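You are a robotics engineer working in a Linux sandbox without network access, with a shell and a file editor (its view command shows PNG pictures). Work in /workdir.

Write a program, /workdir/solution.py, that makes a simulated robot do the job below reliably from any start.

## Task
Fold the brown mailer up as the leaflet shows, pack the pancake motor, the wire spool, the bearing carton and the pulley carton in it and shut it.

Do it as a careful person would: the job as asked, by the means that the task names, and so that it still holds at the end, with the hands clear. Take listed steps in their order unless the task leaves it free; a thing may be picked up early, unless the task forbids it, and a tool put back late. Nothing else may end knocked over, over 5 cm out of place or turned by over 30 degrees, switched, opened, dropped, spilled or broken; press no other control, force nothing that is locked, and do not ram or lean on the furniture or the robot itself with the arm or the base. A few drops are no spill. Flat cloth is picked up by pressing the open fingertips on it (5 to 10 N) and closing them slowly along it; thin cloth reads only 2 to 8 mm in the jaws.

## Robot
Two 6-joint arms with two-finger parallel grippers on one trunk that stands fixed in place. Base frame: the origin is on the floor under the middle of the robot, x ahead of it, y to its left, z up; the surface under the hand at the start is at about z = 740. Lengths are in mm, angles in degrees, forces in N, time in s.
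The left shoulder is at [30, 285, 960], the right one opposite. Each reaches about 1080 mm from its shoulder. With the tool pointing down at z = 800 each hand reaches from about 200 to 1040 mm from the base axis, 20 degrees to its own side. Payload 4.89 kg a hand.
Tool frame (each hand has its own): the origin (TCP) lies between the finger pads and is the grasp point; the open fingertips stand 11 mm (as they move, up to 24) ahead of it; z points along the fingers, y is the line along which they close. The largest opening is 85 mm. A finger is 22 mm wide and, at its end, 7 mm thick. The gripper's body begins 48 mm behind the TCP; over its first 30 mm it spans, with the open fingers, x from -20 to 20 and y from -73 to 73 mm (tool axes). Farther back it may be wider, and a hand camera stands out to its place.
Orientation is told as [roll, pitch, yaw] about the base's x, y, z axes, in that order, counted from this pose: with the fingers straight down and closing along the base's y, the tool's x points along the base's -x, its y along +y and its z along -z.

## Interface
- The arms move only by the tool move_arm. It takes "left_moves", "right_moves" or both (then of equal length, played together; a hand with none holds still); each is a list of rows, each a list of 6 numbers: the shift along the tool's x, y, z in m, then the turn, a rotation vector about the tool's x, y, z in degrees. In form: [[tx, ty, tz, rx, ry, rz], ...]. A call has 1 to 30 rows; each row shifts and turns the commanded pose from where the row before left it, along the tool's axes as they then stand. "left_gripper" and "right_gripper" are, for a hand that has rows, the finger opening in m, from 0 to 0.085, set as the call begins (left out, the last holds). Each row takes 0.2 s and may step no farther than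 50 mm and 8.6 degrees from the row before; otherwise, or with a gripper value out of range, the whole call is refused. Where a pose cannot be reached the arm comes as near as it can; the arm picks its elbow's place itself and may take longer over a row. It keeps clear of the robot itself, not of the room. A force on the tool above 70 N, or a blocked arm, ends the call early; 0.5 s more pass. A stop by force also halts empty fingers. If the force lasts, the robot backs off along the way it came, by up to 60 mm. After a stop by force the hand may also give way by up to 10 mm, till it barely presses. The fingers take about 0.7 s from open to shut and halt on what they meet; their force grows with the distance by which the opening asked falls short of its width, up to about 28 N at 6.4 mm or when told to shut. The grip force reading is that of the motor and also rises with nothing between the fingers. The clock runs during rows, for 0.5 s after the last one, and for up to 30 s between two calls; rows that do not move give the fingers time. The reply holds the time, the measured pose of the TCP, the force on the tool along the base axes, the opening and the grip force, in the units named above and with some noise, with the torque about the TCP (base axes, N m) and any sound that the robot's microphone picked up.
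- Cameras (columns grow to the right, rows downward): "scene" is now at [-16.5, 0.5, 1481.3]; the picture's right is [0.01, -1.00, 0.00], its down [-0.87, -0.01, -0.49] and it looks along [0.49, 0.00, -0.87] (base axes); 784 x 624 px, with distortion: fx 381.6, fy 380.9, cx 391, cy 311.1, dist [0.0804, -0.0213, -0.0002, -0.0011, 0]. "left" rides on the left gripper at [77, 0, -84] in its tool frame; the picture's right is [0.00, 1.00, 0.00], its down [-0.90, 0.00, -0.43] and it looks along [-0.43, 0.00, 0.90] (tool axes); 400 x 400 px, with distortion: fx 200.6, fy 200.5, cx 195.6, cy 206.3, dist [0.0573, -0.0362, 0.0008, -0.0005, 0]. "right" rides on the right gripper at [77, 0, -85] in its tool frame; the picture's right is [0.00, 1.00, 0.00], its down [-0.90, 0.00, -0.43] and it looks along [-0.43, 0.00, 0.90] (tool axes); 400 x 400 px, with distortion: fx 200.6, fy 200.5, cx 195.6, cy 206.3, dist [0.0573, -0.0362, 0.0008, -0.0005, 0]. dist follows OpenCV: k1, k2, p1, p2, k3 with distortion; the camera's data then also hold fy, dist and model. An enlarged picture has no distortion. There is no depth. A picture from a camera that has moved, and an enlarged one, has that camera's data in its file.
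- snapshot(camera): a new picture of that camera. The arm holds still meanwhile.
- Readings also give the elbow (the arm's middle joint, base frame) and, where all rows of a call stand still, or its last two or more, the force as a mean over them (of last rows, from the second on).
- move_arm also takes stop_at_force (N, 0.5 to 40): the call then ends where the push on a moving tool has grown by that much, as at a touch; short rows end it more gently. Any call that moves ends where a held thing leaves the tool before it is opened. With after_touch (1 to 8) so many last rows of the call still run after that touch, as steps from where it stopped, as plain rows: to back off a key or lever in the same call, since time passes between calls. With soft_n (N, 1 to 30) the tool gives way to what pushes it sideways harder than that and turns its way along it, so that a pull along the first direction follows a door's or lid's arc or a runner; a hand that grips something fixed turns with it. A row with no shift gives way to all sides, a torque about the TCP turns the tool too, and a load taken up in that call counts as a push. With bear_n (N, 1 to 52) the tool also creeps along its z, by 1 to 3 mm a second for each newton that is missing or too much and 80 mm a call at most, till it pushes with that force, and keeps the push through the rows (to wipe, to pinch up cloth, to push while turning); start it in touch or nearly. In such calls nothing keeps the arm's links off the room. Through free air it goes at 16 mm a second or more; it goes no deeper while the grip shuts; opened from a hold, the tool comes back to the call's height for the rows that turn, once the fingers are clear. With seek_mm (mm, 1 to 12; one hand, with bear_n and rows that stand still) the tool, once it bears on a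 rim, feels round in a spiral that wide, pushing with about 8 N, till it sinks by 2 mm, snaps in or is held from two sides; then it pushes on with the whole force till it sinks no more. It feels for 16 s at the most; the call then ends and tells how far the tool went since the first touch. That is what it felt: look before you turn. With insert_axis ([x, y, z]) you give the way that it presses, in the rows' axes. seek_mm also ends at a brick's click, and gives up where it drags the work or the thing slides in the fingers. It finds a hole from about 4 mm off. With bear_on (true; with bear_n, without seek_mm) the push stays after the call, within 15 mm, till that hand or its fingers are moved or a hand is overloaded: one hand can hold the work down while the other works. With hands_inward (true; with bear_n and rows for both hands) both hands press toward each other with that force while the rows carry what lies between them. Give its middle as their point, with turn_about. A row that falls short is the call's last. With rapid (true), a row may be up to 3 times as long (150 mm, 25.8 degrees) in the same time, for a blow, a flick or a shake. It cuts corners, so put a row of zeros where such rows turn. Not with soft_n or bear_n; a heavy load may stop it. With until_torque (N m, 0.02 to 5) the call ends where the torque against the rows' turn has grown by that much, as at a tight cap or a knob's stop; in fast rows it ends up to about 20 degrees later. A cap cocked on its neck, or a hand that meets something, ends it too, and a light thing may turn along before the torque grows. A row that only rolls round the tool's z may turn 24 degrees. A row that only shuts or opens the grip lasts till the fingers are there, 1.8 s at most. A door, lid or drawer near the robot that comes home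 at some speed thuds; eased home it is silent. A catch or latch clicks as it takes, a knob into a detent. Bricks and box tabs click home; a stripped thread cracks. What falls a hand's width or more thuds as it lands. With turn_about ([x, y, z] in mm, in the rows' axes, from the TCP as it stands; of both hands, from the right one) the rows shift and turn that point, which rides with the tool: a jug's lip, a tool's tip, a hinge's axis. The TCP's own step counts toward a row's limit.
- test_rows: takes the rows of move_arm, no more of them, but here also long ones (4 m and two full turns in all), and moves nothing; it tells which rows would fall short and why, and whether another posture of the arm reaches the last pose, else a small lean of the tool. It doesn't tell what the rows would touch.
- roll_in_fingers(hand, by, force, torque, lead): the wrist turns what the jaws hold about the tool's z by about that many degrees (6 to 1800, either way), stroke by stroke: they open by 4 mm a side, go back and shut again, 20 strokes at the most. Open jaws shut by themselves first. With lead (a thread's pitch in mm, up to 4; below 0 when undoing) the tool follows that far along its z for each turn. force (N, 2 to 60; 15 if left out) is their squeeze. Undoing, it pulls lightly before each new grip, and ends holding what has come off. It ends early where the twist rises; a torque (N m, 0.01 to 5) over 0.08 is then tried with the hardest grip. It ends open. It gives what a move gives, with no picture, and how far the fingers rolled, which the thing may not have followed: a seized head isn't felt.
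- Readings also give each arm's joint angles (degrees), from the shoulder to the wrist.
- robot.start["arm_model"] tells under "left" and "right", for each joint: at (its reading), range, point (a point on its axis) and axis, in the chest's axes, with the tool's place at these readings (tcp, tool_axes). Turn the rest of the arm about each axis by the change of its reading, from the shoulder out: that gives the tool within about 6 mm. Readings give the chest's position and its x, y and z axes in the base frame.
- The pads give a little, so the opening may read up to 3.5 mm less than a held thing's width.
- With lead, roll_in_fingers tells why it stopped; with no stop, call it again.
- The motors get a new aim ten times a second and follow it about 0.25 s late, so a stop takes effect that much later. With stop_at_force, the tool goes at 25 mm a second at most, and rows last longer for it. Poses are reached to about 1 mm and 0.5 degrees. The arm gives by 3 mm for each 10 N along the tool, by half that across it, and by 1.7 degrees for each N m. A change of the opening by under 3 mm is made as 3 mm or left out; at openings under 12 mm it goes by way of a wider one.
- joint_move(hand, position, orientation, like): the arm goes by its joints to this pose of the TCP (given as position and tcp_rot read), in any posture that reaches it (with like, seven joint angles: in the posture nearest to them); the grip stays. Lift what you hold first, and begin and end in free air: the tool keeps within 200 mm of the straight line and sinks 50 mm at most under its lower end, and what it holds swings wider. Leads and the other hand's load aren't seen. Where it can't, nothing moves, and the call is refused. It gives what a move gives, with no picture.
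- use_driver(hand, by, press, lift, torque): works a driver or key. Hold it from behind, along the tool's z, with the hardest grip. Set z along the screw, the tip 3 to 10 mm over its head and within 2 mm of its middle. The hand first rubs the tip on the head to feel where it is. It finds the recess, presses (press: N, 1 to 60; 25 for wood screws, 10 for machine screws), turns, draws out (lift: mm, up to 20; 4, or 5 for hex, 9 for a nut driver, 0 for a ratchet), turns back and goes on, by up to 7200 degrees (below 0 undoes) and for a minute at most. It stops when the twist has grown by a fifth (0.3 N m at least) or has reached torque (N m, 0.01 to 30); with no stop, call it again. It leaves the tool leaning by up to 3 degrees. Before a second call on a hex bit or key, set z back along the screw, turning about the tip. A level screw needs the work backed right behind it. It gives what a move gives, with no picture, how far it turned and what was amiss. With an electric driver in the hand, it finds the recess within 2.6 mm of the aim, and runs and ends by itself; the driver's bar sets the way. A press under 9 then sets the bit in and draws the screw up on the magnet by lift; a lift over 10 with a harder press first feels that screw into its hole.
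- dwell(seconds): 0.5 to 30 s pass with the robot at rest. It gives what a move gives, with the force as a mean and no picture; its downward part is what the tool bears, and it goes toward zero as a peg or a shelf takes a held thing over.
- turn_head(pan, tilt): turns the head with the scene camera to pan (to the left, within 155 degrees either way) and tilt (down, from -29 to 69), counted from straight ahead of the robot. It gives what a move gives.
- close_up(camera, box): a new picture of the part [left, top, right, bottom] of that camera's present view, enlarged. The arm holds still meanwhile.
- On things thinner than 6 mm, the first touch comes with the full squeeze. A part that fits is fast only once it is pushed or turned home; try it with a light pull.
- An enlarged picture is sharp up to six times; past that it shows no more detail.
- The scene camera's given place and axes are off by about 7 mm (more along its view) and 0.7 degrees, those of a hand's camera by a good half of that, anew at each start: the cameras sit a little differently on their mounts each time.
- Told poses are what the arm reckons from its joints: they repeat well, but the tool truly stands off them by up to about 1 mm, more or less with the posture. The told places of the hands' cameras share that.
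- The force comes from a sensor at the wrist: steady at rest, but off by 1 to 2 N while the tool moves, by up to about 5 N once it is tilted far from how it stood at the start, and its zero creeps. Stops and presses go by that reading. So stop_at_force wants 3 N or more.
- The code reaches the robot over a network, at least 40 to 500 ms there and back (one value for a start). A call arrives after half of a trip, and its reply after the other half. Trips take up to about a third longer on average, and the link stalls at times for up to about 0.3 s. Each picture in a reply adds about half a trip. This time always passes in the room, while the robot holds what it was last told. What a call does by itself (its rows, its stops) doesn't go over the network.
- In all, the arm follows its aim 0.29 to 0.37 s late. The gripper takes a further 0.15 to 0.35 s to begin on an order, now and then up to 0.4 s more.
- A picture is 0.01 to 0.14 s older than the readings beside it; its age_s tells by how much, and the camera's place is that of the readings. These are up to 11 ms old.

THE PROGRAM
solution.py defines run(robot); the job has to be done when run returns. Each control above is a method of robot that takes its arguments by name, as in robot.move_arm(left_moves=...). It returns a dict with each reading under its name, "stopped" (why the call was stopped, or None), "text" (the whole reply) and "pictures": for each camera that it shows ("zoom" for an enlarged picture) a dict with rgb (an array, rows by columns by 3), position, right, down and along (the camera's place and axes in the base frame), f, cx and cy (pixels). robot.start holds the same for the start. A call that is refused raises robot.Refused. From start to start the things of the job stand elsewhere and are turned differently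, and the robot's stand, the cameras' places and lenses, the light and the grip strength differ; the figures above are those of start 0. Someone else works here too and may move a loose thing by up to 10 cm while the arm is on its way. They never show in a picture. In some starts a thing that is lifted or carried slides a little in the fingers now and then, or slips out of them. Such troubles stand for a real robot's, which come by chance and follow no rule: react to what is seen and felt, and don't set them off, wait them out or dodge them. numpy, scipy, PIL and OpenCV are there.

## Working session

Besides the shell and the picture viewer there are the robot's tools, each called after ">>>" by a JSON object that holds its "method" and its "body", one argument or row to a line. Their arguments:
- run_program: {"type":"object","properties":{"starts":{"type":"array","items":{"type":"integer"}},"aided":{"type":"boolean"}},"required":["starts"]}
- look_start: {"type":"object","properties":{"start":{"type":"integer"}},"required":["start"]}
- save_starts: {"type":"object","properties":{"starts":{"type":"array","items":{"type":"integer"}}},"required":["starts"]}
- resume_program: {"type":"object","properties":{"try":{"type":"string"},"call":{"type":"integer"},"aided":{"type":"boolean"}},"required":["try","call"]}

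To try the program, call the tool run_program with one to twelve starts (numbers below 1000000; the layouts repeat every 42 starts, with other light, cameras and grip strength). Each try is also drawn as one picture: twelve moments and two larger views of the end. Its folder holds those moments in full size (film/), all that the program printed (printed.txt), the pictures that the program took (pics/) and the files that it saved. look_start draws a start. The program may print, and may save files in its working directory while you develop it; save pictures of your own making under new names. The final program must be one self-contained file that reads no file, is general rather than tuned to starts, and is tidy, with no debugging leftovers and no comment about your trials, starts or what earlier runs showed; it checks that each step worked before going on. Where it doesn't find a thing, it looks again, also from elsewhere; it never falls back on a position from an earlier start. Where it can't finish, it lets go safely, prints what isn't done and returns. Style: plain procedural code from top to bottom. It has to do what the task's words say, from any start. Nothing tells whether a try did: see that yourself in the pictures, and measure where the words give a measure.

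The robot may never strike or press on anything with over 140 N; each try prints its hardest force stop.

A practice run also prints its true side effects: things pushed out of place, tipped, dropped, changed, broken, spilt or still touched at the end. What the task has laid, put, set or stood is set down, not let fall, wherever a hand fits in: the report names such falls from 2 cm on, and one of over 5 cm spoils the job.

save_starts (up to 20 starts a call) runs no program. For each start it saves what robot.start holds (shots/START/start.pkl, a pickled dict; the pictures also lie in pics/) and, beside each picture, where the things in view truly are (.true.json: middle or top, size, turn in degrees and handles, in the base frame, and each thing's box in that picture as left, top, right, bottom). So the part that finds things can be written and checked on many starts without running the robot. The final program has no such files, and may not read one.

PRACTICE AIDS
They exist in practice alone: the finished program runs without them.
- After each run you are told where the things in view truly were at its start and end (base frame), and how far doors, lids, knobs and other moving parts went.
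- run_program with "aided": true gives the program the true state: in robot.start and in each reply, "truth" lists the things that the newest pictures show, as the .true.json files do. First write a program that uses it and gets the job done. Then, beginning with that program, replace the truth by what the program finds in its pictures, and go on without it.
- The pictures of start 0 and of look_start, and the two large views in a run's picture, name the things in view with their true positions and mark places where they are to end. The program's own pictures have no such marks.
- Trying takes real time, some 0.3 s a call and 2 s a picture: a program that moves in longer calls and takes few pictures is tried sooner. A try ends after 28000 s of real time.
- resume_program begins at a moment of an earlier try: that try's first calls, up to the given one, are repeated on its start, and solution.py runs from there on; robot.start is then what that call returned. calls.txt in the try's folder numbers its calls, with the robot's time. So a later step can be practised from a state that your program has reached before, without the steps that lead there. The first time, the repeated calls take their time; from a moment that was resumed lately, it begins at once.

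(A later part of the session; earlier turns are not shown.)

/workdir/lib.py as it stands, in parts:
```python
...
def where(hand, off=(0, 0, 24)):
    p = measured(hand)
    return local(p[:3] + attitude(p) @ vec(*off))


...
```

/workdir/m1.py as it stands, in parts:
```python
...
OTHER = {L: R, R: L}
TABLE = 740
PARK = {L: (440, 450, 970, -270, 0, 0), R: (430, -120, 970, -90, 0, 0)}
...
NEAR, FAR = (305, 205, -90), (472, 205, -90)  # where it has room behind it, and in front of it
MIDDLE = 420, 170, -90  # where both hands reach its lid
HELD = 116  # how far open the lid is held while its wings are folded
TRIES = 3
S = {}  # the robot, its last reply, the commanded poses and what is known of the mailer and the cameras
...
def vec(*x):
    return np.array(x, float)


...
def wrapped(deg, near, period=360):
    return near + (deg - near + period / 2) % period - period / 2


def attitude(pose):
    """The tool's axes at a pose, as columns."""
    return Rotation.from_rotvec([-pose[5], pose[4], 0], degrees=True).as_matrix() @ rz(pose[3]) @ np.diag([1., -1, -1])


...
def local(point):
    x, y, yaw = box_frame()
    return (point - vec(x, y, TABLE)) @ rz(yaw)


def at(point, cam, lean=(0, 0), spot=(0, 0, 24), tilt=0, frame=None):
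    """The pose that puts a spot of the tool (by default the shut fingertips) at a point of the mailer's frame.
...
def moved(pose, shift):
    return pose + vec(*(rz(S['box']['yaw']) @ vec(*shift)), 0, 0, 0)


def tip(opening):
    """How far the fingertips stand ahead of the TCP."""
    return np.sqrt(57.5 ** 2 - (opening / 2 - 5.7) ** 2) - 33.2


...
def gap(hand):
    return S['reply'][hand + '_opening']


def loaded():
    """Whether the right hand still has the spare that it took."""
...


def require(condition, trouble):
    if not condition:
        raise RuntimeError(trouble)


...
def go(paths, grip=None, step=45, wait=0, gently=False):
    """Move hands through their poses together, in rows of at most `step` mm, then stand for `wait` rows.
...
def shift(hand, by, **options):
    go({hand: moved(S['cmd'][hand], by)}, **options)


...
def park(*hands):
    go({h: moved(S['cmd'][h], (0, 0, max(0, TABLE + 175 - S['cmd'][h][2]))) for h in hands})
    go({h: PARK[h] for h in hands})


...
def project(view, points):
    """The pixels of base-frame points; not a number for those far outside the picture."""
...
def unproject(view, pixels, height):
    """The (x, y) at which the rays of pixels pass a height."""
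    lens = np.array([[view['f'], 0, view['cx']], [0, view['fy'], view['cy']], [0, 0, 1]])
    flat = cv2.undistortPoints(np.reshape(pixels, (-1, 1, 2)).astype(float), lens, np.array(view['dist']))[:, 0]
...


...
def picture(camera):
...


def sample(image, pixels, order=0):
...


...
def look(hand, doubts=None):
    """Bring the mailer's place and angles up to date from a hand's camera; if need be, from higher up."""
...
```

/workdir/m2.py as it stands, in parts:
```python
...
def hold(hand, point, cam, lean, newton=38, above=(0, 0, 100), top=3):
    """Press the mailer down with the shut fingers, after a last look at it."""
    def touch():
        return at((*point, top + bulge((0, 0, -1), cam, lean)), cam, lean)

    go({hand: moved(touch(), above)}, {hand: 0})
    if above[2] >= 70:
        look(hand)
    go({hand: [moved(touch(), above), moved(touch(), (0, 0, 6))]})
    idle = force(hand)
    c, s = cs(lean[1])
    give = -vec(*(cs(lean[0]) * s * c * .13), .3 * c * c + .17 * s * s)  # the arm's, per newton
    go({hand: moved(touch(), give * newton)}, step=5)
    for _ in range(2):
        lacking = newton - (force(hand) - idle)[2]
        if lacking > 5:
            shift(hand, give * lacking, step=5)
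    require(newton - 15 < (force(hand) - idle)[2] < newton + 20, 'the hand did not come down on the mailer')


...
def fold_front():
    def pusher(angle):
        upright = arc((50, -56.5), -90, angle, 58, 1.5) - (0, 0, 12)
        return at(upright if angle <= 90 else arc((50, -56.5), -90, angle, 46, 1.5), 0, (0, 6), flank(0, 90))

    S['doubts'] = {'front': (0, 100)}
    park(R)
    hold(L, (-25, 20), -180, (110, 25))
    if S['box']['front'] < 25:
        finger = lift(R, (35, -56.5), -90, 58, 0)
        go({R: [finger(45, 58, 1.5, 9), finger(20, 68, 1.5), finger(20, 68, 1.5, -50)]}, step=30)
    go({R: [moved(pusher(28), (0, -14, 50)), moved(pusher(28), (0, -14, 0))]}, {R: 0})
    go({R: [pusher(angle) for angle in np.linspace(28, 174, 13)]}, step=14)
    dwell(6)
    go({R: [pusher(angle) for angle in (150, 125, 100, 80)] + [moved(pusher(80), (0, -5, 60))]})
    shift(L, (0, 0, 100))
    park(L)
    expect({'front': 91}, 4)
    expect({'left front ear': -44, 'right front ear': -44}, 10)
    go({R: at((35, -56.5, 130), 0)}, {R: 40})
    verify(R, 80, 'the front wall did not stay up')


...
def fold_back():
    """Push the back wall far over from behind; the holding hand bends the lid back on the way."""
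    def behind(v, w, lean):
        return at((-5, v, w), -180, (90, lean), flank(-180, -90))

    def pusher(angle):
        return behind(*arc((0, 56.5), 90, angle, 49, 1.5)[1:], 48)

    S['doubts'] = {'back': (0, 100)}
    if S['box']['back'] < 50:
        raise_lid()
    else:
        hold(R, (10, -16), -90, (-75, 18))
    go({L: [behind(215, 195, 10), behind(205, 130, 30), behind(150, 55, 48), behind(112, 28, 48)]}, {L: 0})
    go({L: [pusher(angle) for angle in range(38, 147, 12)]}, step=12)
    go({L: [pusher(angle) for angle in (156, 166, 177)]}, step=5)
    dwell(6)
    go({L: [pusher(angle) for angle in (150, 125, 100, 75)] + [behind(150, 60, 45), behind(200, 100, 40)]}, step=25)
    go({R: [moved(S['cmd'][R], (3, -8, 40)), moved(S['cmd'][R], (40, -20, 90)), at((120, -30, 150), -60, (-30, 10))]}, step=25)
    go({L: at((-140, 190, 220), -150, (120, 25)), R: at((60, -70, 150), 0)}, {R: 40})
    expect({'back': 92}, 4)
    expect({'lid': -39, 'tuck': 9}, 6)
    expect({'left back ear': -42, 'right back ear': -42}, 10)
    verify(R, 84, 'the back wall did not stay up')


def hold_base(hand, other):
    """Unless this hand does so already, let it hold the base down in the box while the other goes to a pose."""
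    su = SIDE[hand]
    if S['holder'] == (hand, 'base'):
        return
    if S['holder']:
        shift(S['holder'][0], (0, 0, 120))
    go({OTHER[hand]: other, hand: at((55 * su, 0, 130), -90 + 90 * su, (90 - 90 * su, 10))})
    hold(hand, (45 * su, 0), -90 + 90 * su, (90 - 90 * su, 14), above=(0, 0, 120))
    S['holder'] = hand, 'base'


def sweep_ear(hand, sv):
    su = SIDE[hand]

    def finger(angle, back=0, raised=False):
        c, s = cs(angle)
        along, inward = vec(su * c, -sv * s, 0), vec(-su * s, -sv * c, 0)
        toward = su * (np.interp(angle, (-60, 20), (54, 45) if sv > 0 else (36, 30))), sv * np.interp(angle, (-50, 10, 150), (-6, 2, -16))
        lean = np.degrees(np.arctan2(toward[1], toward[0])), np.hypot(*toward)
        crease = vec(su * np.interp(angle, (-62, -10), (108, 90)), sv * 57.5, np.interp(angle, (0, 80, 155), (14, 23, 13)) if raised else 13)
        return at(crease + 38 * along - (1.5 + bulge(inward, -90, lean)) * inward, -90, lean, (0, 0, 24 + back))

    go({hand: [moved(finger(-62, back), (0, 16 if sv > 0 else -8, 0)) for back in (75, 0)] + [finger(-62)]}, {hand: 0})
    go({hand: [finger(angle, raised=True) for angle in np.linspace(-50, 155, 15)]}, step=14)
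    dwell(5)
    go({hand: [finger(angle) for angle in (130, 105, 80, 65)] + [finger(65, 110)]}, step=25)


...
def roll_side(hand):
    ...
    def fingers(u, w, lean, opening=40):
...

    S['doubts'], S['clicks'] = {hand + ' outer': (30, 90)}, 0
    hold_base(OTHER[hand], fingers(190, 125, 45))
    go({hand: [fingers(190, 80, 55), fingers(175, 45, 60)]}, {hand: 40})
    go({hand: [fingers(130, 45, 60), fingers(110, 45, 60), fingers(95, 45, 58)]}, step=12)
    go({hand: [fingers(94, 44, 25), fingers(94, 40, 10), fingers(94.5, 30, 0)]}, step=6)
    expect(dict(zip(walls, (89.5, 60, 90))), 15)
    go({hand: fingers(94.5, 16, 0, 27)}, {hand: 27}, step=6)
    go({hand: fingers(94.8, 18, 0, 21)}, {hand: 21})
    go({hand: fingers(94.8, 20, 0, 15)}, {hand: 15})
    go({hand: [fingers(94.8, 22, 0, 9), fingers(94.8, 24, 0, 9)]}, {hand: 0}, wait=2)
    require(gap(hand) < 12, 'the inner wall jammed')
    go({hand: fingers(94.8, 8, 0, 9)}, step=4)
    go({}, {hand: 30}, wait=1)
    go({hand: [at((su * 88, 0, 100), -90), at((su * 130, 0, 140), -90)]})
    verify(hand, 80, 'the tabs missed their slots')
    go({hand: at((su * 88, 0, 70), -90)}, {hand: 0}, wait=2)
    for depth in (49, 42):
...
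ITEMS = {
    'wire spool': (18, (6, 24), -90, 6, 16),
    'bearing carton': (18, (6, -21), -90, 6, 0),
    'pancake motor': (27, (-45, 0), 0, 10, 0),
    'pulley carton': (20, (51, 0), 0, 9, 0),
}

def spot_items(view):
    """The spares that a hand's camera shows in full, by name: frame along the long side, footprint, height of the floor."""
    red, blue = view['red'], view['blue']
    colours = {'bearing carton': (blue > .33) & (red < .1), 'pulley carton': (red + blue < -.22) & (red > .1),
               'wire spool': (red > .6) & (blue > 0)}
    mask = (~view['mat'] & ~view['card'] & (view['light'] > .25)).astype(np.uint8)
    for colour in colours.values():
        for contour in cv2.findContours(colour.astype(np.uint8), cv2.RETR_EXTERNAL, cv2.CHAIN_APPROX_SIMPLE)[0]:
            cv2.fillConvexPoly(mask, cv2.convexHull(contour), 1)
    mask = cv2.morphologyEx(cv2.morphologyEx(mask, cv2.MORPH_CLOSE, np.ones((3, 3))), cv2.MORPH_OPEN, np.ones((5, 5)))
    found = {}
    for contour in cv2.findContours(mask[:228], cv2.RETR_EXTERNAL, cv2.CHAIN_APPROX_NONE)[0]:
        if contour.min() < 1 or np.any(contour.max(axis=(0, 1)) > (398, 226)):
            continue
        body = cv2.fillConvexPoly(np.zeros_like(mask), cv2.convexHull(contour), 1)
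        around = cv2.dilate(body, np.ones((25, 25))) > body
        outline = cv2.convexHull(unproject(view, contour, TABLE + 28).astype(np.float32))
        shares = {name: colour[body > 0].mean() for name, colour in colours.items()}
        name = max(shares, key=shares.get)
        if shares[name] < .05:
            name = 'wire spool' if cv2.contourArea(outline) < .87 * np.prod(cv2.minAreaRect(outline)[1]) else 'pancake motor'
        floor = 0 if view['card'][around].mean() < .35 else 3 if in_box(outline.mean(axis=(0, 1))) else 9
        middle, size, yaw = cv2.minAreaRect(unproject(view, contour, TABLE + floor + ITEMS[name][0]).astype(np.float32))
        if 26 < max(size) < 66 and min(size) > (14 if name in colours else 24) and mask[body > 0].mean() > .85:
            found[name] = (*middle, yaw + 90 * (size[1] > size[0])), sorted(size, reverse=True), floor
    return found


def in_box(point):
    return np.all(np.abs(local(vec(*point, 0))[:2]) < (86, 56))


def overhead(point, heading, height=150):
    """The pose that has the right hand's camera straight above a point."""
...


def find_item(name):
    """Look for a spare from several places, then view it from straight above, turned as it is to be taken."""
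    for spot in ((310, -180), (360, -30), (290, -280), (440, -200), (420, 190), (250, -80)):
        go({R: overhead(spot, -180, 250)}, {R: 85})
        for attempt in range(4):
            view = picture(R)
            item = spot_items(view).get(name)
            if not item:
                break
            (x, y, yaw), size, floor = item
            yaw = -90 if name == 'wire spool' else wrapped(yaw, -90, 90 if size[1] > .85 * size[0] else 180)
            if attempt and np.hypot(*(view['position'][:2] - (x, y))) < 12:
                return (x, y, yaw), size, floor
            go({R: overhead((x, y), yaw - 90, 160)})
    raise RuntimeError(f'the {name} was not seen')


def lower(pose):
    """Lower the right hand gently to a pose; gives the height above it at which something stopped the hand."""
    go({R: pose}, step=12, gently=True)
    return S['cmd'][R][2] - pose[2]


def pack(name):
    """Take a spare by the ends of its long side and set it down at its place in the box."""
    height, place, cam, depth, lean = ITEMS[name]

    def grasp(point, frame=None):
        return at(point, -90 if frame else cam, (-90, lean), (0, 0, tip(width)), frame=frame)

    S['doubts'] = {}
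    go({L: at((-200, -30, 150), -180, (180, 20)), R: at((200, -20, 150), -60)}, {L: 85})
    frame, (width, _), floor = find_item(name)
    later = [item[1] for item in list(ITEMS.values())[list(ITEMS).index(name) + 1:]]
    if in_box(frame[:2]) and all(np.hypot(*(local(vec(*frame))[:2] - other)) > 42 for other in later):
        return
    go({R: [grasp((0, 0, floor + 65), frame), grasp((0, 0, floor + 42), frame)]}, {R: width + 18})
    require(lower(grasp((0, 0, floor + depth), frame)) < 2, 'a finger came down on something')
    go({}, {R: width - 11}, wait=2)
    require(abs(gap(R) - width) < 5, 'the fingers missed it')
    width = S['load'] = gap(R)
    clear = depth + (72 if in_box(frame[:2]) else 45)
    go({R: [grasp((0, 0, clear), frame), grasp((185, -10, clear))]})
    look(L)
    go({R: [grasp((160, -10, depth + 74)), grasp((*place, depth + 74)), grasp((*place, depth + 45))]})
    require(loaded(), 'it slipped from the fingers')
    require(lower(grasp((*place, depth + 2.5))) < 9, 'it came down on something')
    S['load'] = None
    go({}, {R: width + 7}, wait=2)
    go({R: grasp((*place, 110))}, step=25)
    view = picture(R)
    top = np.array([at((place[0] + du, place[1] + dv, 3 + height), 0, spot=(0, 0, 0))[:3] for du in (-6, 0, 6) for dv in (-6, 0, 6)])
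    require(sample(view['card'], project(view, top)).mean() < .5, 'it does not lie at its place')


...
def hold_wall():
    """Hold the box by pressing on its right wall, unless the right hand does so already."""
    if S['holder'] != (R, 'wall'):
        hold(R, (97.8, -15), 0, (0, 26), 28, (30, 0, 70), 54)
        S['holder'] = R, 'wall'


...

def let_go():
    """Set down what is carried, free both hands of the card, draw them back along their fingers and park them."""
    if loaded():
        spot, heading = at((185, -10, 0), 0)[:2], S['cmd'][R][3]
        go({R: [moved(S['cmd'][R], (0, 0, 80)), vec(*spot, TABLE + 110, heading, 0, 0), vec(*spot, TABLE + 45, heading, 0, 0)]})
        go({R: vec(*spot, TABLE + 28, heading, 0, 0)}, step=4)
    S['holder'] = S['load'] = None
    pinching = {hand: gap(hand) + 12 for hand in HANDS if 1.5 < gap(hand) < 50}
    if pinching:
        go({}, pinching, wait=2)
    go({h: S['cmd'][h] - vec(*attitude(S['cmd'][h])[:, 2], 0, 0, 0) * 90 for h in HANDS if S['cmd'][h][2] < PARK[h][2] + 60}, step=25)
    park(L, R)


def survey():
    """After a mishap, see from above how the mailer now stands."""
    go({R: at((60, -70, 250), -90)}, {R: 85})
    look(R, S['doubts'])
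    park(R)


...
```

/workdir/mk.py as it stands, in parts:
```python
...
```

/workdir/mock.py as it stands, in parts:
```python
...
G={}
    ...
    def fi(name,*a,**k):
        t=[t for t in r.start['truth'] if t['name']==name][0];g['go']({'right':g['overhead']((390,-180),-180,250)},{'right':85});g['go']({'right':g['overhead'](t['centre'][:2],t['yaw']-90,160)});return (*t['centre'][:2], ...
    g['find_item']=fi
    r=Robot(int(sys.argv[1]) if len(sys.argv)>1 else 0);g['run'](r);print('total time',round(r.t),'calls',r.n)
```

```bash
cd /workdir && grep -h -m1 "changed by as much" runs/040_start0/calls.txt runs/040_start0/printed.txt | cut -c1-400; python3 - <<'E'
def rep(a,b):
    global s
    assert s.count(a)==1,(a,s.count(a))
    s=s.replace(a,b)
s=open('m1.py').read()
rep("(472, 205, -90)","(466, 205, -90)")
rep("TRIES = 3","TRIES = 4")
open('m1.py','w').write(s)
s=open('m2.py').read()
rep("(0, 16 if sv > 0 else -8, 0)","(0, 16 if sv > 0 else -12, 0)")
# holder bookkeeping
rep('''    go({hand: moved(touch(), give * newton)}, step=5)
''','''    S['holder'] = hand, point
    go({hand: moved(touch(), give * newton)}, step=5)
''')
rep('''    shift(L, (0, 0, 100))
    park(L)
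''','''    shift(L, (0, 0, 100))
    S['holder'] = None
    park(L)
''')
rep('''at((120, -30, 150), -60, (-30, 10))]}, step=25)
''','''at((120, -30, 150), -60, (-30, 10))]}, step=25)
    S['holder'] = None
''')
rep('''    if S['holder'] == (hand, 'base'):
''','''    if S['holder'] == (hand, (45 * su, 0)):
''')
rep('''above=(0, 0, 120))
    S['holder'] = hand, 'base'
''','''above=(0, 0, 120))
''')
rep('''    if S['holder'] != (R, 'wall'):
        hold(R, (97.8, -15), 0, (0, 26), 28, (30, 0, 70), 54)
        S['holder'] = R, 'wall'
''','''    if S['holder'] != (R, (97.8, -15)):
        hold(R, (97.8, -15), 0, (0, 26), 28, (30, 0, 70), 54)
''')
rep('''    go({hand: fingers(94.8, 18, 0, 21)}, {hand: 21})
''','''    shift(OTHER[hand], (0, 0, 8))  # lightly held, the box can centre itself between the fingers
    go({hand: fingers(94.8, 18, 0, 21)}, {hand: 21})
''')
old=s[s.index("def let_go():"):s.index("def survey():")]
new='''def let_go():
    """Set down what is carried, draw the hands back along their fingers, the holding one last, and park them."""
    if loaded():
        set_aside()
    for hand in (R, L) if S['holder'] and S['holder'][0] == L else (L, R):
        if 1.5 < gap(hand) < 50:
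            go({}, {hand: gap(hand) + 12}, wait=2)
        if S['cmd'][hand][2] < PARK[hand][2] + 60:
            go({hand: S['cmd'][hand] - vec(*attitude(S['cmd'][hand])[:, 2], 0, 0, 0) * 90}, step=25)
    S['holder'] = S['load'] = None
    park(L, R)


'''
s=s.replace(old,new)
old=s[s.index("def spot_items(view):"):s.index("def in_box(point):")]
new='''def contours(mask):
    return cv2.findContours(mask.astype(np.uint8), cv2.RETR_EXTERNAL, cv2.CHAIN_APPROX_NONE)[0]


def filled(contour):
    return cv2.fillPoly(np.zeros((400, 400), np.uint8), [contour], 1)


def bodies(view):
    """Masks of the things on the mat or the board in a hand camera's view; a carton's comes with its name."""
    red, blue, lit = view['red'], view['blue'], view['light'] > .25
    rest = (~view['mat'] & ~view['card'] & lit).astype(np.uint8)
    found = []
    for name, colour in (('bearing carton', (blue > .33) & (red < .1)), ('pulley carton', (red + blue < -.22) & (red > .1))):
        for contour in contours(cv2.morphologyEx(colour.astype(np.uint8), cv2.MORPH_CLOSE, np.ones((3, 3)))):
            body = filled(cv2.convexHull(contour))
            if np.sum(body & colour) > 40:
                found.append((name, body))
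                rest[cv2.dilate(body, np.ones((3, 3))) > 0] = 0
    rest = cv2.morphologyEx(cv2.morphologyEx(rest, cv2.MORPH_CLOSE, np.ones((3, 3))), cv2.MORPH_OPEN, np.ones((5, 5)))
    for body in map(filled, contours(rest)):  # things that touch are parted at the neck between them
        depth = cv2.distanceTransform(body, cv2.DIST_L2, 5)
        _, parts = cv2.distanceTransformWithLabels((depth < .75 * depth.max()).astype(np.uint8), cv2.DIST_L2, 5)
        found += [(None, body & (parts == part)) for part in np.unique(parts[body > 0])]
    return found


def spot_items(view):
    """The spares that a hand's camera shows in full, by name: frame along the long side, footprint, height of the floor."""
    found = {}
    for name, body in bodies(view):
        hull = cv2.convexHull(cv2.findNonZero(body))
        columns, rows = hull[:, 0].T
        if hull.min() < 1 or columns.max() > 398 or np.any(rows > np.where(abs(columns - 196) < 58, 330, 228)):
            continue
        around = cv2.dilate(body, np.ones((25, 25))) > body
        outline = unproject(view, hull, TABLE + 28).astype(np.float32)
        least = 14 if name else 24
        if np.mean(((view['red'] > .6) & (view['blue'] > 0))[filled(hull) > 0]) > .05 and not name:
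            name, least = 'wire spool', 14
        elif not name:
            name = 'wire spool' if cv2.contourArea(outline) < .87 * np.prod(cv2.minAreaRect(outline)[1]) else 'pancake motor'
        floor = 0 if view['card'][around].mean() < .3 else 3 if in_box(outline.mean(axis=0)) else 9
        middle, size, yaw = cv2.minAreaRect(unproject(view, hull, TABLE + floor + ITEMS[name][0]).astype(np.float32))
        if 26 < max(size) < 66 and min(size) > least and body.sum() > .85 * filled(hull).sum():
            found[name] = (*middle, yaw + 90 * (size[1] > size[0])), sorted(size, reverse=True), floor
    return found


'''
s=s.replace(old,new)
old=s[s.index("def find_item(name):"):s.index("    look(L)\n    go({R: [grasp((160, -10")]
new='''def find_item(name):
    """Look for a spare from several places; gives a view of it from straight above and what that shows of it."""
    for spot in ((310, -180), (360, -30), (290, -280), (440, -200), (420, 190), (250, -80)):
        go({R: overhead(spot, -180, 250)}, {R: 85}, wait=1)
        for attempt in range(4):
            view = picture(R)
            item = spot_items(view).get(name)
            if not item:
                break
            x, y, yaw = item[0]
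            if attempt and np.hypot(*(view['position'][:2] - (x, y))) < 12:
                return view, item
            go({R: overhead((x, y), wrapped(yaw, -180, 90), 160)})
    raise RuntimeError(f'the {name} was not seen')


def room(view, frame, width, floor):
    """How much of the places beside a spare, where the fingers would come down, is bare."""
    points = [at((side * (width / 2 + out), across, floor + 12), 0, spot=(0, 0, 0), frame=frame)[:3]
              for side in (-1, 1) for out in (7, 13, 19, 25) for across in (-14, -5, 5, 14)]
    return sample(view['mat'] | view['card'], project(view, points)).mean()


def grasp(name, point, cam, frame=None):
    """The pose that has the fingertips round a spare at a point."""
    return at(point, cam, (-90, ITEMS[name][4]), (0, 0, tip(45)), frame=frame)


def lower(pose):
    """Lower the right hand gently to a pose; gives the height above it at which something stopped the hand."""
    go({R: pose}, step=12, gently=True)
    return S['cmd'][R][2] - pose[2]


def take(name, view, item):
    """Lift a spare, by the ends of its long side if there is room for the fingers; tells whether it is held so."""
    (x, y, yaw), size, floor = item
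    depth, oblong = ITEMS[name][3], size[1] < .85 * size[0]
    if not oblong:
        yaw = -90 if name == 'wire spool' else wrapped(yaw, -90, 90)
    turns = (0, 90, 45, 135) if name == 'wire spool' and not oblong else (0, 90)
    grips = [((x, y, wrapped(yaw + turn, -90, 180)), size[turn == 90]) for turn in turns]
    frame, width = max(grips, key=lambda grip: min(room(view, *grip, floor), .96))
    go({R: [grasp(name, (0, 0, floor + w), -90, frame) for w in (65, 48)]})
    again = spot_items(picture(R)).get(name)
    require(again and np.hypot(again[0][0] - x, again[0][1] - y) < 11, 'it is no longer where it was')
    go({}, {R: width + 17}, wait=1)
    require(lower(grasp(name, (0, 0, floor + depth), -90, frame)) < 5, 'a finger came down on something')
    go({}, {R: width - 11}, wait=2)
    require(abs(gap(R) - width) < 5, 'the fingers missed it')
    S['load'] = gap(R)
    go({R: grasp(name, (0, 0, depth + (72 if in_box((x, y)) else 45)), -90, frame)})
    return width == size[0] or not oblong


def set_aside():
    """Set what the right hand holds down on the table beside the box."""
    pose = S['cmd'][R].copy()
    if in_box(pose[:2]):
        pose[2] = TABLE + 105
    aside = vec(*at((172, -10, 0), 0)[:2], *pose[2:])
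    go({R: [pose, aside]})
    lower(vec(*aside[:2], TABLE + 20, *aside[3:]))
    S['load'] = None
    go({}, {R: gap(R) + 12}, wait=2)
    shift(R, (0, 0, 70))


def pack(name):
    height, place, cam, depth, _ = ITEMS[name]
    later = [item[1] for item in list(ITEMS.values())[list(ITEMS).index(name) + 1:]]
    S['doubts'] = {}
    go({L: at((-200, -30, 150), -180, (180, 20)), R: at((200, -20, 150), -60)}, {L: 85})
    view, item = find_item(name)
    if in_box(item[0][:2]) and all(np.hypot(*(local(vec(*item[0]))[:2] - other)) > 42 for other in later):
        return
    if not take(name, view, item):
        set_aside()
        require(take(name, *find_item(name)), 'there is no room to take it by its ends')
    go({R: grasp(name, (185, -10, S['cmd'][R][2] - TABLE - tip(45)), cam)})
'''
s=s.replace(old,new)
rep('''[grasp((160, -10, depth + 74)), grasp((*place, depth + 74)), grasp((*place, depth + 45))]''','''[grasp(name, point, cam) for point in ((160, -10, depth + 74), (*place, depth + 74), (*place, depth + 45))]''')
rep("lower(grasp((*place, depth + 2.5)))","lower(grasp(name, (*place, depth + 2.5), cam))")
rep('''    go({}, {R: width + 7}, wait=2)
    go({R: grasp((*place, 110))}, step=25)''','''    go({}, {R: gap(R) + 7}, wait=2)
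    go({R: grasp(name, (*place, 110), cam)}, step=25)''')
open('m2.py','w').write(s)
s=open('mock.py').read()
rep("return (*t['centre'][:2],t['yaw']),t['size'][:2],9","G['IT']={name:((*t['centre'][:2],t['yaw']),t['size'][:2],9)};return None,G['IT'][name]")
rep("    g['find_item']=fi\n","    g['find_item']=fi;g['spot_items']=lambda v:G['IT'];g['room']=lambda *a:1\n")
open('mock.py','w').write(s)
E
./mk.py m1.py,m2.py,dev.py; python3 mock.py 5 | cut -c1-140 | grep -v -E "side|shut|back|far|tuck"; ls tmp/*.py | tr '\n' ' '
```

```text
   MOCK earsL 669 {'left leaflet': 10}
   MOCK rollR 742 {'right finger~right inner': 2}
total time 588 calls 266
tmp/a.py tmp/e1.py tmp/e2.py tmp/e3.py tmp/e4.py tmp/e5.py tmp/e6.py tmp/e7.py tmp/e8.py tmp/earc.py tmp/errs.py tmp/l.py tmp/lifts.py tmp/m1_031.py tmp/m1_a.py tmp/m1_b.py tmp/m1_c.py tmp/m2_031.py tmp/m2_a.py tmp/m2_b.py tmp/m2_c.py tmp/mocksetup.py tmp/mv.py 
```

```bash
cd /workdir && ls && wc -l m1.py m2.py dev.py && cat m1.py
```

```text
c1.py
dev.py
e1.py
e2.py
e3.py
e4.py
e5.py
f1.py
f2.py
g1.py
g2.py
h1.py
h2.py
lib.py
m1.py
m2.py
mk.py
mk.sh
mock.py
pics
runs
sheet.py
shots
solution.py
start0
t1.py
tmp
u.py
v.py
vt.py
x1.py
  455 m1.py
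  640 m2.py
   71 dev.py
 1166 total
"""Folds a roll-end tuck-top mailer with two arms, packs four spares in it and shuts it.

Places on the mailer are told in its own frame: u to the right, v toward the lid, w up from the table.
Directions in the plane are degrees from u. A pose is (x, y, z, heading of the camera's side, lean toward x,
lean toward y) in the base frame. Folded card springs back by two fifths, so every crease is bent well past
the angle that it is to keep.
"""
import re

import cv2
import numpy as np
from scipy.ndimage import map_coordinates
from scipy.spatial.transform import Rotation

L, R = HANDS = 'left', 'right'
SIDE = {L: -1, R: 1}
OTHER = {L: R, R: L}
TABLE = 740
PARK = {L: (440, 450, 970, -270, 0, 0), R: (430, -120, 970, -90, 0, 0)}
FLAT = 342, 190, -70  # where the flat mailer is in easy reach
NEAR, FAR = (305, 205, -90), (466, 205, -90)  # where it has room behind it, and in front of it
MIDDLE = 420, 170, -90  # where both hands reach its lid
HELD = 116  # how far open the lid is held while its wings are folded
TRIES = 4
S = {}  # the robot, its last reply, the commanded poses and what is known of the mailer and the cameras


# ---------------------------------------------------------------- geometry

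def vec(*x):
    return np.array(x, float)


def cs(deg):
    return vec(np.cos(np.radians(deg)), np.sin(np.radians(deg)))


def turned(axis, deg):
    c, s = cs(deg)
    x, y, z = axis
    return c * np.eye(3) + s * np.array([[0, -z, y], [z, 0, -x], [-y, x, 0]]) + (1 - c) * np.outer(axis, axis)


def rz(deg):
    return turned((0, 0, 1), deg)


def wrapped(deg, near, period=360):
    return near + (deg - near + period / 2) % period - period / 2


def attitude(pose):
    """The tool's axes at a pose, as columns."""
    return Rotation.from_rotvec([-pose[5], pose[4], 0], degrees=True).as_matrix() @ rz(pose[3]) @ np.diag([1., -1, -1])


def as_pose(position, axes, heading):
    """The pose with these tool axes whose heading lies nearest to the given one."""
    up = -axes[:, 2]
    lean = up[:2] / max(np.hypot(*up[:2]), 1e-9) * np.degrees(np.arccos(np.clip(up[2], -1, 1)))
    x = Rotation.from_rotvec([lean[1], -lean[0], 0], degrees=True).apply(axes[:, 0])
    return vec(*position, wrapped(np.degrees(np.arctan2(x[1], x[0])), heading), *lean)


def box_frame():
    return S['box']['x'], S['box']['y'], S['box']['yaw']


def local(point):
    x, y, yaw = box_frame()
    return (point - vec(x, y, TABLE)) @ rz(yaw)


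def at(point, cam, lean=(0, 0), spot=(0, 0, 24), tilt=0, frame=None):
    """The pose that puts a spot of the tool (by default the shut fingertips) at a point of the mailer's frame.

    cam: direction of the camera's side; lean: direction and angle; tilt: a further lean toward the robot.
    """
    x, y, yaw = frame or box_frame()
    axes = rz(yaw) @ turned((1, 0, 0), tilt) @ attitude((0, 0, 0, cam, *(cs(lean[0]) * lean[1])))
    return as_pose(vec(x, y, TABLE) + rz(yaw) @ vec(*point) - axes @ vec(*spot), axes, cam + yaw)


def moved(pose, shift):
    return pose + vec(*(rz(S['box']['yaw']) @ vec(*shift)), 0, 0, 0)


def tip(opening):
    """How far the fingertips stand ahead of the TCP."""
    return np.sqrt(57.5 ** 2 - (opening / 2 - 5.7) ** 2) - 33.2


def pad(cam, toward, opening, back=0):
    """The end of the pad of the finger that stands in this direction from the tool's middle."""
    return 0, opening / 2 * np.sign(cs(cam - 90) @ cs(toward)), tip(opening) + back


def flank(cam, toward):
    """The outer edge of the shut fingertips in this direction."""
    return 0, 6.5 * np.sign(cs(cam - 90) @ cs(toward)), 24


def bulge(direction, cam, lean, tilt=0):
    """How far the shut fingertips stand out from their middle in a direction."""
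    corners = np.array([(x, s * y, z) for x in (-11, 11) for s in (-1, 1) for y, z in ((6.5, 0), (13, -6))])
    return (corners @ attitude(at((0, 0, 0), cam, lean, tilt=tilt, frame=(0, 0, 0))).T @ direction).max()


def arc(crease, out, angle, radius, behind=0):
    """A point on a flap that has been raised from the table by an angle, or so far behind it."""
    c, s = cs(angle)
    return vec(*(vec(*crease) + cs(out) * (radius * c + behind * s)), 1.5 + radius * s - behind * c)


def on_lid(u, along, inside, opening):
    """A point of the lid, counted from its hinge, when it stands open by an angle."""
    c, s = cs(opening)
    return vec(u, 56.5 - along * c - inside * s, 59.5 + along * s - inside * c)


# ---------------------------------------------------------------- moving

def measured(hand, heading):
    axes = Rotation.from_euler('xyz', S['reply'][hand + '_tcp_rot'], degrees=True).as_matrix() @ np.diag([-1., 1, -1])
    return as_pose(S['reply'][hand + '_position'], axes, heading)


def force(hand):
    return vec(*S['reply'][hand + '_contact_force']) @ rz(S['box']['yaw'])


def gap(hand):
    return S['reply'][hand + '_opening']


def loaded():
    """Whether the right hand still has the spare that it took."""
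    return bool(S['load']) and abs(gap(R) - S['load']) < 3.5


def require(condition, trouble):
    if not condition:
        raise RuntimeError(trouble)


def row(a, b):
    axes = attitude(a)
    turn = Rotation.from_matrix(axes.T @ attitude(b)).as_rotvec(degrees=True)
    return np.r_[axes.T @ (b[:3] - a[:3]) / 1000, turn].tolist()


def go(paths, grip=None, step=45, wait=0, gently=False):
    """Move hands through their poses together, in rows of at most `step` mm, then stand for `wait` rows.

    A gentle move may end early, at a touch.
    """
    grip = grip or {}
    paths = {h: np.atleast_2d(paths.get(h, S['cmd'][h])) for h in HANDS if h in paths or h in grip}
    plan = [dict(S['cmd'])]
    for i in range(max(map(len, paths.values()))):
        start = plan[-1]
        ways = {h: path[min(i, len(path) - 1)] - start[h] for h, path in paths.items()}
        rows = max(max(np.linalg.norm(w[:3]) / step, np.linalg.norm(w[3:]) / 8.2, 1) for w in ways.values())
        rows = int(np.ceil(rows - 1e-6))
        plan += [{**start, **{h: start[h] + w * k / rows for h, w in ways.items()}} for k in range(1, rows + 1)]
    plan = plan[1:] + plan[-1:] * wait
    part, rest = [S['cmd']] + plan[:30], plan[30:]
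    moves = {h + '_moves': [row(a[h], b[h]) for a, b in zip(part, part[1:])] for h in paths}
    moves.update({h + '_gripper': opening / 1000 for h, opening in grip.items()}, **{'stop_at_force': 6} if gently else {})
    reply = S['reply'] = S['robot'].move_arm(**moves)
    S['clicks'] += str(reply.get('heard')).count('click')
    S['cmd'] = dict(part[-1])
    for h in HANDS:
        if reply['stopped'] or h + ' hand out of reach' in reply['text']:
            S['cmd'][h] = measured(h, part[len(part) // 2][h][3])
    if reply['stopped'] and not gently:
        require('left the tool' in reply['text'], 'a hand met something')
        require(not S['load'] or loaded(), 'it slipped from the fingers')
        for h in set(HANDS) - set(paths):  # a stop slackens the other arm too
            go({h: part[-1][h]}, step=5)
        rest = plan[min(int(re.search(r'stopped in row (\d+)', reply['text'])[1]), len(plan)) - 1:]
    if rest:
        go({h: [poses[h] for poses in rest] for h in paths}, grip)


def shift(hand, by, **options):
    go({hand: moved(S['cmd'][hand], by)}, **options)


def dwell(seconds):
    S['reply'] = S['robot'].dwell(seconds=seconds)


def park(*hands):
    go({h: moved(S['cmd'][h], (0, 0, max(0, TABLE + 175 - S['cmd'][h][2]))) for h in hands})
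    go({h: PARK[h] for h in hands})


# ---------------------------------------------------------------- the mailer's shape

def mirrored(half):
    return half + [(-u, v) for u, v in half[::-1]]


def blank():
    """Each panel's parent, a point of its crease, its direction from the crease, and its outline when flat."""
    panels = {
        'base': (None, (0, 0), 0, mirrored([(93.3, -56.5), (93.3, 56.5)])),
        'front': ('base', (0, -56.5), -90, mirrored([(90, -114.5), (90, -56.5)])),
        'back': ('base', (0, 56.5), 90, mirrored([(90, 56.5), (90, 114.5)])),
        'lid': ('back', (0, 114.5), 90, mirrored([(82, 114.5), (82, 224)])),
        'tuck': ('lid', (0, 224), 90, mirrored([(77, 224), (77, 256), (71.5, 269), (56, 275.6)])),
    }
    ear = [(90, 58), (138, 58), (142, 62), (142, 97.5), (117, 110.3), (90, 112.4)]
    wing = [(82, 117), (96, 121), (109, 130.5), (118, 142), (131, 163), (131, 199), (82, 217)]
    for side, su in SIDE.items():
        for name, parent, crease, outline in (
                ('front ear', 'front', 90, [(u, -v) for u, v in ear]),
                ('back ear', 'back', 90, ear),
                ('wing', 'lid', 82, wing),
                ('outer', 'base', 93.3, [(93.3, -57.5), (151.3, -57.5), (151.3, 57.5), (93.3, 57.5)]),
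                ('top', side + ' outer', 151.3, [(151.3, -54), (158, -54), (158, 54), (151.3, 54)]),
                ('inner', side + ' top', 158, [(158, -54), (213.9, -50.7), (213.9, 50.7), (158, 54)])):
            panels[f'{side} {name}'] = parent, (su * crease, 0), 90 - 90 * su, [(su * u, v) for u, v in outline]
    return panels


def outline_samples():
    """Points along every panel's outline: their places, the direction of the edge, and the panel's number."""
    points, tangents, owners = [], [], []
    for number, (_, _, _, outline) in enumerate(PANELS.values()):
        corners = np.array([(u, v, 0.) for u, v in outline])
        for a, b in zip(corners, np.roll(corners, -1, axis=0)):
            length = np.linalg.norm(b - a)
            count = max(1, int(length / 6))
            points += [a + (b - a) * (k + .5) / count for k in range(count)]
            tangents += [(b - a) / length] * count
            owners += [number] * count
    return np.array(points), np.array(tangents), np.array(owners)


PANELS = blank()
POINTS, TANGENTS, OWNERS = outline_samples()
FACES = POINTS - (0, 0, 1.5), POINTS + (0, 0, 1.5)


def placed(box, points, owners=OWNERS):
    """Where points of the flat blank lie in the base frame, given the box's place and crease angles."""
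    turns, shifts = {None: rz(box['yaw'])}, {None: vec(box['x'], box['y'], TABLE + 1.5)}
    for name, (parent, crease, out, _) in PANELS.items():
        fold = turned(vec(*cs(out - 90), 0), box[name]) if box.get(name) else np.eye(3)
        turns[name] = turns[parent] @ fold
        shifts[name] = shifts[parent] + turns[parent] @ (vec(*crease, 0) - fold @ vec(*crease, 0))
    turns, shifts = (np.array([table[name] for name in PANELS]) for table in (turns, shifts))
    return np.einsum('nij,nj->ni', turns[owners], points) + shifts[owners]


def expect(angles, spread=0):
    """Note the angles that creases should now have, and by how much they may differ."""
    S['box'].update(angles)
    S['spread'].update(dict.fromkeys(angles, spread))


# ---------------------------------------------------------------- seeing

def project(view, points):
    """The pixels of base-frame points; not a number for those far outside the picture."""
    x, y, z = (np.subtract(points, view['position']) @ view[axis] for axis in ('right', 'down', 'along'))
    z = np.where(z > np.hypot(x, y) / 1.7, z, np.nan)
    x, y = x / z, y / z
    k1, k2, p1, p2, k3 = view['dist']
    r2 = x * x + y * y
    gain = 1 + k1 * r2 + k2 * r2 ** 2 + k3 * r2 ** 3
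    x, y = x * gain + 2 * p1 * x * y + p2 * (r2 + 2 * x * x), y * gain + p1 * (r2 + 2 * y * y) + 2 * p2 * x * y
    return np.stack([x * view['f'] + view['cx'], y * view['fy'] + view['cy']], axis=-1)


def unproject(view, pixels, height):
    """The (x, y) at which the rays of pixels pass a height."""
    lens = np.array([[view['f'], 0, view['cx']], [0, view['fy'], view['cy']], [0, 0, 1]])
    flat = cv2.undistortPoints(np.reshape(pixels, (-1, 1, 2)).astype(float), lens, np.array(view['dist']))[:, 0]
    rays = flat @ [view['right'], view['down']] + view['along']
    return (view['position'] + rays * (height - view['position'][2]) / rays[:, 2:])[:, :2]


def corrected(view, fix):
    """The view with its camera shifted along, and turned about, its own axes."""
    axes = np.array([view['right'], view['down'], view['along']])
    right, down, along = Rotation.from_rotvec(fix[3:], degrees=True).as_matrix() @ axes
    return {**view, 'position': view['position'] + fix[:3] @ axes, 'right': right, 'down': down, 'along': along}


def analysed(view, camera):
    """The view with its colours told against those of the mat, which takes out the camera's colour cast."""
    rgb = view['rgb'].astype(np.float32)
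    red, light, blue = cv2.split(cv2.GaussianBlur(rgb, (0, 0), 1) + 4)
    red, blue = np.log(red / light), np.log(blue / light)
    green = (red < -.08) & (red > -.45) & (blue < .03) & (light > 70) & (light < 245)
    if green.sum() > 2000:
        S['tint'][camera] = [np.median(channel[green]) for channel in (red, light, blue)]
    mat_red, mat_light, mat_blue = S['tint'].get(camera, (-.23, 165, -.09))
    red, light, blue = red - mat_red, light / mat_light, blue - mat_blue
    return {**corrected(view, S['fix'][camera]), 'red': red, 'blue': blue, 'light': light,
            'mat': (red < .11) & (np.abs(blue) < .14) & (red - blue < .2) & (light > .29),
            'card': (red > .12) & (red - blue > .33) & (red - blue < 1),
            'coolness': cv2.GaussianBlur(rgb[..., 2] - rgb[..., 0] * np.exp(mat_blue - mat_red - .56), (0, 0), .7)}


def picture(camera):
    return analysed(S['robot'].snapshot(camera=camera)['pictures'][camera], camera)


def sample(image, pixels, order=0):
    pixels = np.nan_to_num(pixels, nan=-9)
    return map_coordinates(image.astype(np.float32), [pixels[..., 1], pixels[..., 0]], order=order)


def silhouette(view, box):
    body = np.zeros(view['mat'].shape, np.uint8)
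    faces = np.array([project(view, placed(box, face)) for face in FACES])
    seen = np.isfinite(faces).all(axis=(0, 2))
    for number in np.unique(OWNERS[seen]):
        corners = faces[:, seen & (OWNERS == number)].reshape(-1, 2)
        cv2.fillConvexPoly(body, cv2.convexHull((corners * 8).astype(np.int32)), 1, shift=3)
    return body


def outline_matches(view, box, reach):
    """Points of the mailer's silhouette, each with the place near it where the picture passes from card to mat."""
    under, over, ahead = (project(view, placed(box, points)) for points in (*FACES, FACES[1] + TANGENTS))
    seen = np.isfinite(under + over + ahead).all(axis=1)
    normals = (ahead - over)[:, ::-1] * (1, -1) / np.linalg.norm(ahead - over, axis=1, keepdims=True)
    for number in np.unique(OWNERS[seen]):
        own = seen & (OWNERS == number)
        normals[own] *= np.sign(np.sum((over[own] - over[own].mean(axis=0)) * normals[own], axis=1))[:, None]
    upper = np.sum((over - under) * normals, axis=1, keepdims=True) > 0
    points, pixels = np.where(upper, FACES[1], FACES[0]), np.where(upper, over, under)
    body = silhouette(view, box)
    free = seen & (sample(body, pixels + 2 * normals) + sample(body, pixels + 5 * normals) == 0)
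    steps = np.arange(-reach - 4, reach + 4.1, .5)
    lines = pixels[:, None] + steps[:, None] * normals[:, None]
    cool, mat, card = sample(view['coolness'], lines, 1), sample(view['mat'], lines) > 0, sample(view['card'], lines) > 0
    rise, steps = cool[:, 9:-7] - cool[:, 7:-9], steps[8:-8]
    before, after = np.roll(rise, 1, axis=1), np.roll(rise, -1, axis=1)
    edges = mat[:, 14:-2] & (card[:, 3:-13] | card[:, :-16]) & (rise > 3) & (rise >= before) & (rise > after)
    edges[:, [0, -1]] = False
    best = np.arange(len(rise)), np.argmax(edges * rise * (1 - .5 * np.abs(steps) / reach), axis=1)
    offsets = (steps + .25 * (after - before) / np.maximum(2 * rise - before - after, 1e-3))[best]
    found = free & edges[best]
    shown = free & (mat | card)[:, [0, -1]].all(axis=1)
    return points[found], OWNERS[found], (pixels + offsets[:, None] * normals)[found], normals[found], np.sum(shown | found)


def fit(views, box, spread, mount=0., reaches=(14, 8, 4, 2.5)):
    """Fit the box's entries named in `spread`, and the camera's mount, to the outline that the views show.

    Gives the box, the mount's correction and the share of the outline that lies where it should.
    """
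    start = np.r_[[box[name] for name in spread], np.zeros(6 if mount else 0)]
    sigma = np.r_[list(spread.values()), mount * vec(1, 1, 1, .12, .12, .12)][:len(start)]

    def unpacked(x):
        return {**box, **dict(zip(spread, x))}, [corrected(view, x[-6:]) if mount else view for view in views]

    def misses(x):
        now, seen = unpacked(x)
        return np.nan_to_num(np.concatenate([np.sum((project(view, placed(now, points, owners)) - edge) * normals, axis=1)
                                             for view, (points, owners, edge, normals, _) in zip(seen, matches)]))

    x = start.copy()
    for reach in reaches:
        now, seen = unpacked(x)
        matches = [outline_matches(view, now, reach) for view in seen]
        for _ in range(3):
            miss = misses(x)
            slopes = np.stack([(misses(x + step) - miss) * 100 for step in np.eye(len(x)) / 100], axis=1)
            weights = 1 / (1 + (miss * 4 / reach) ** 2)
            x -= np.linalg.solve(slopes.T * weights @ slopes + np.diag(sigma ** -2.),
                                 slopes.T @ (weights * miss) + (x - start) / sigma ** 2)
    return unpacked(x)[0], x[-6:], np.sum(np.abs(misses(x)) < 1.5) / max(sum(match[4] for match in matches), 40)


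def search(view, box, reach=120, turn=40):
    """The place and turn near the box's at which it covers most card and least mat."""
    middles = np.array([POINTS[OWNERS == number].mean(axis=0) for number in range(len(PANELS))])[OWNERS]
    inside = (POINTS + (middles - POINTS) * np.resize((.15, .6), len(POINTS))[:, None])[::3]
    worth = cv2.GaussianBlur(view['card'] - 2 * view['mat'].astype(np.float32), (0, 0), 2)
    shifts = np.array([(dx, dy, 0) for dx in range(-reach, reach + 1, 8) for dy in range(-reach, reach + 1, 8)])
    yaws = box['yaw'] + np.arange(-turn, turn + 1, 5)
    scores = np.array([sample(worth, project(view, placed({**box, 'yaw': yaw}, inside, OWNERS[::3]) + shifts[:, None])).sum(axis=1)
                       for yaw in yaws])
    i, j = np.unravel_index(scores.argmax(), scores.shape)
    return {**box, 'x': box['x'] + shifts[j, 0], 'y': box['y'] + shifts[j, 1], 'yaw': yaws[i]}


def likeliest(view, box, name, low, high):
    """The angle of a crease at which the mailer covers most card and least mat; in doubt, the expected one."""
    angles = np.r_[box[name], np.arange(low, high + 1, 4)]
    worth = view['card'].astype(int) - view['mat']
    scores = [np.sum(worth * silhouette(view, {**box, name: angle})) - 3 * abs(angle - box[name]) for angle in angles]
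    return angles[np.argmax(scores)]


def match(view, doubts):
    """The box as a view shows it, and how well that fits. `doubts` gives ranges for creases that may have failed."""
    spread = {name: width for name, width in S['spread'].items() if width}
    results = []
    for wide in (False, True):
        box, _, quality = fit([view], search(view, S['box']) if wide else S['box'], spread)
        if doubts:
            for name, (low, high) in doubts.items():
                box[name] = likeliest(view, box, name, low, high)
            box, _, quality = fit([view], box, spread)
        results.append((quality, box))
        if quality > .75:
            break
    return max(results, key=lambda result: result[0])


def look(hand, doubts=None):
    """Bring the mailer's place and angles up to date from a hand's camera; if need be, from higher up."""
    pose = S['cmd'][hand]
    for rise in (0, 60, 120):
        if rise:
            go({hand: moved(pose, (0, 0, rise))})
        quality, box = match(picture(hand), doubts)
        if quality > .55:
            S['box'] = box
            return
    raise RuntimeError('the mailer was not where it should be')


def verify(hand, least, trouble):
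    """Look at the creases that this step was to fold and require that they stand at the least angle."""
    look(hand, S['doubts'])
    require(min(S['box'][name] for name in S['doubts']) > least, trouble)


def find_mailer():
    """Find the blank from the head; then each hand views it from three sides, which also shows how its camera sits."""
    view = picture('scene')
    box, _, quality = fit([view], search(view, S['box'], 200, 55), {'x': 20, 'y': 20, 'yaw': 10}, reaches=(6, 3))
    require(quality > .4, 'the flat mailer was not seen')
    S['box'] = box
    for hand in HANDS:
        su, views, frame = SIDE[hand], [], (*at((0, 50, 0), 0)[:2], -90)
        for point, cam in (((-60 * su, -10, 150), -90 - 85 * su), ((0, 20, 200), -90), ((60 * su, -10, 150), -90 + 90 * su)):
            go({hand: at(point, cam, frame=frame)}, {hand: 85}, wait=1)
            views.append(picture(hand))
        box, fix, quality = fit(views, S['box'], {'x': 20, 'y': 20, 'yaw': 5}, 4., (24, 12, 6, 3, 2.5))
        require(quality > .75, 'the views of the mailer did not agree')
        S['box'], S['fix'][hand] = box, S['fix'][hand] + fix
        if hand == L:
            park(L)
```

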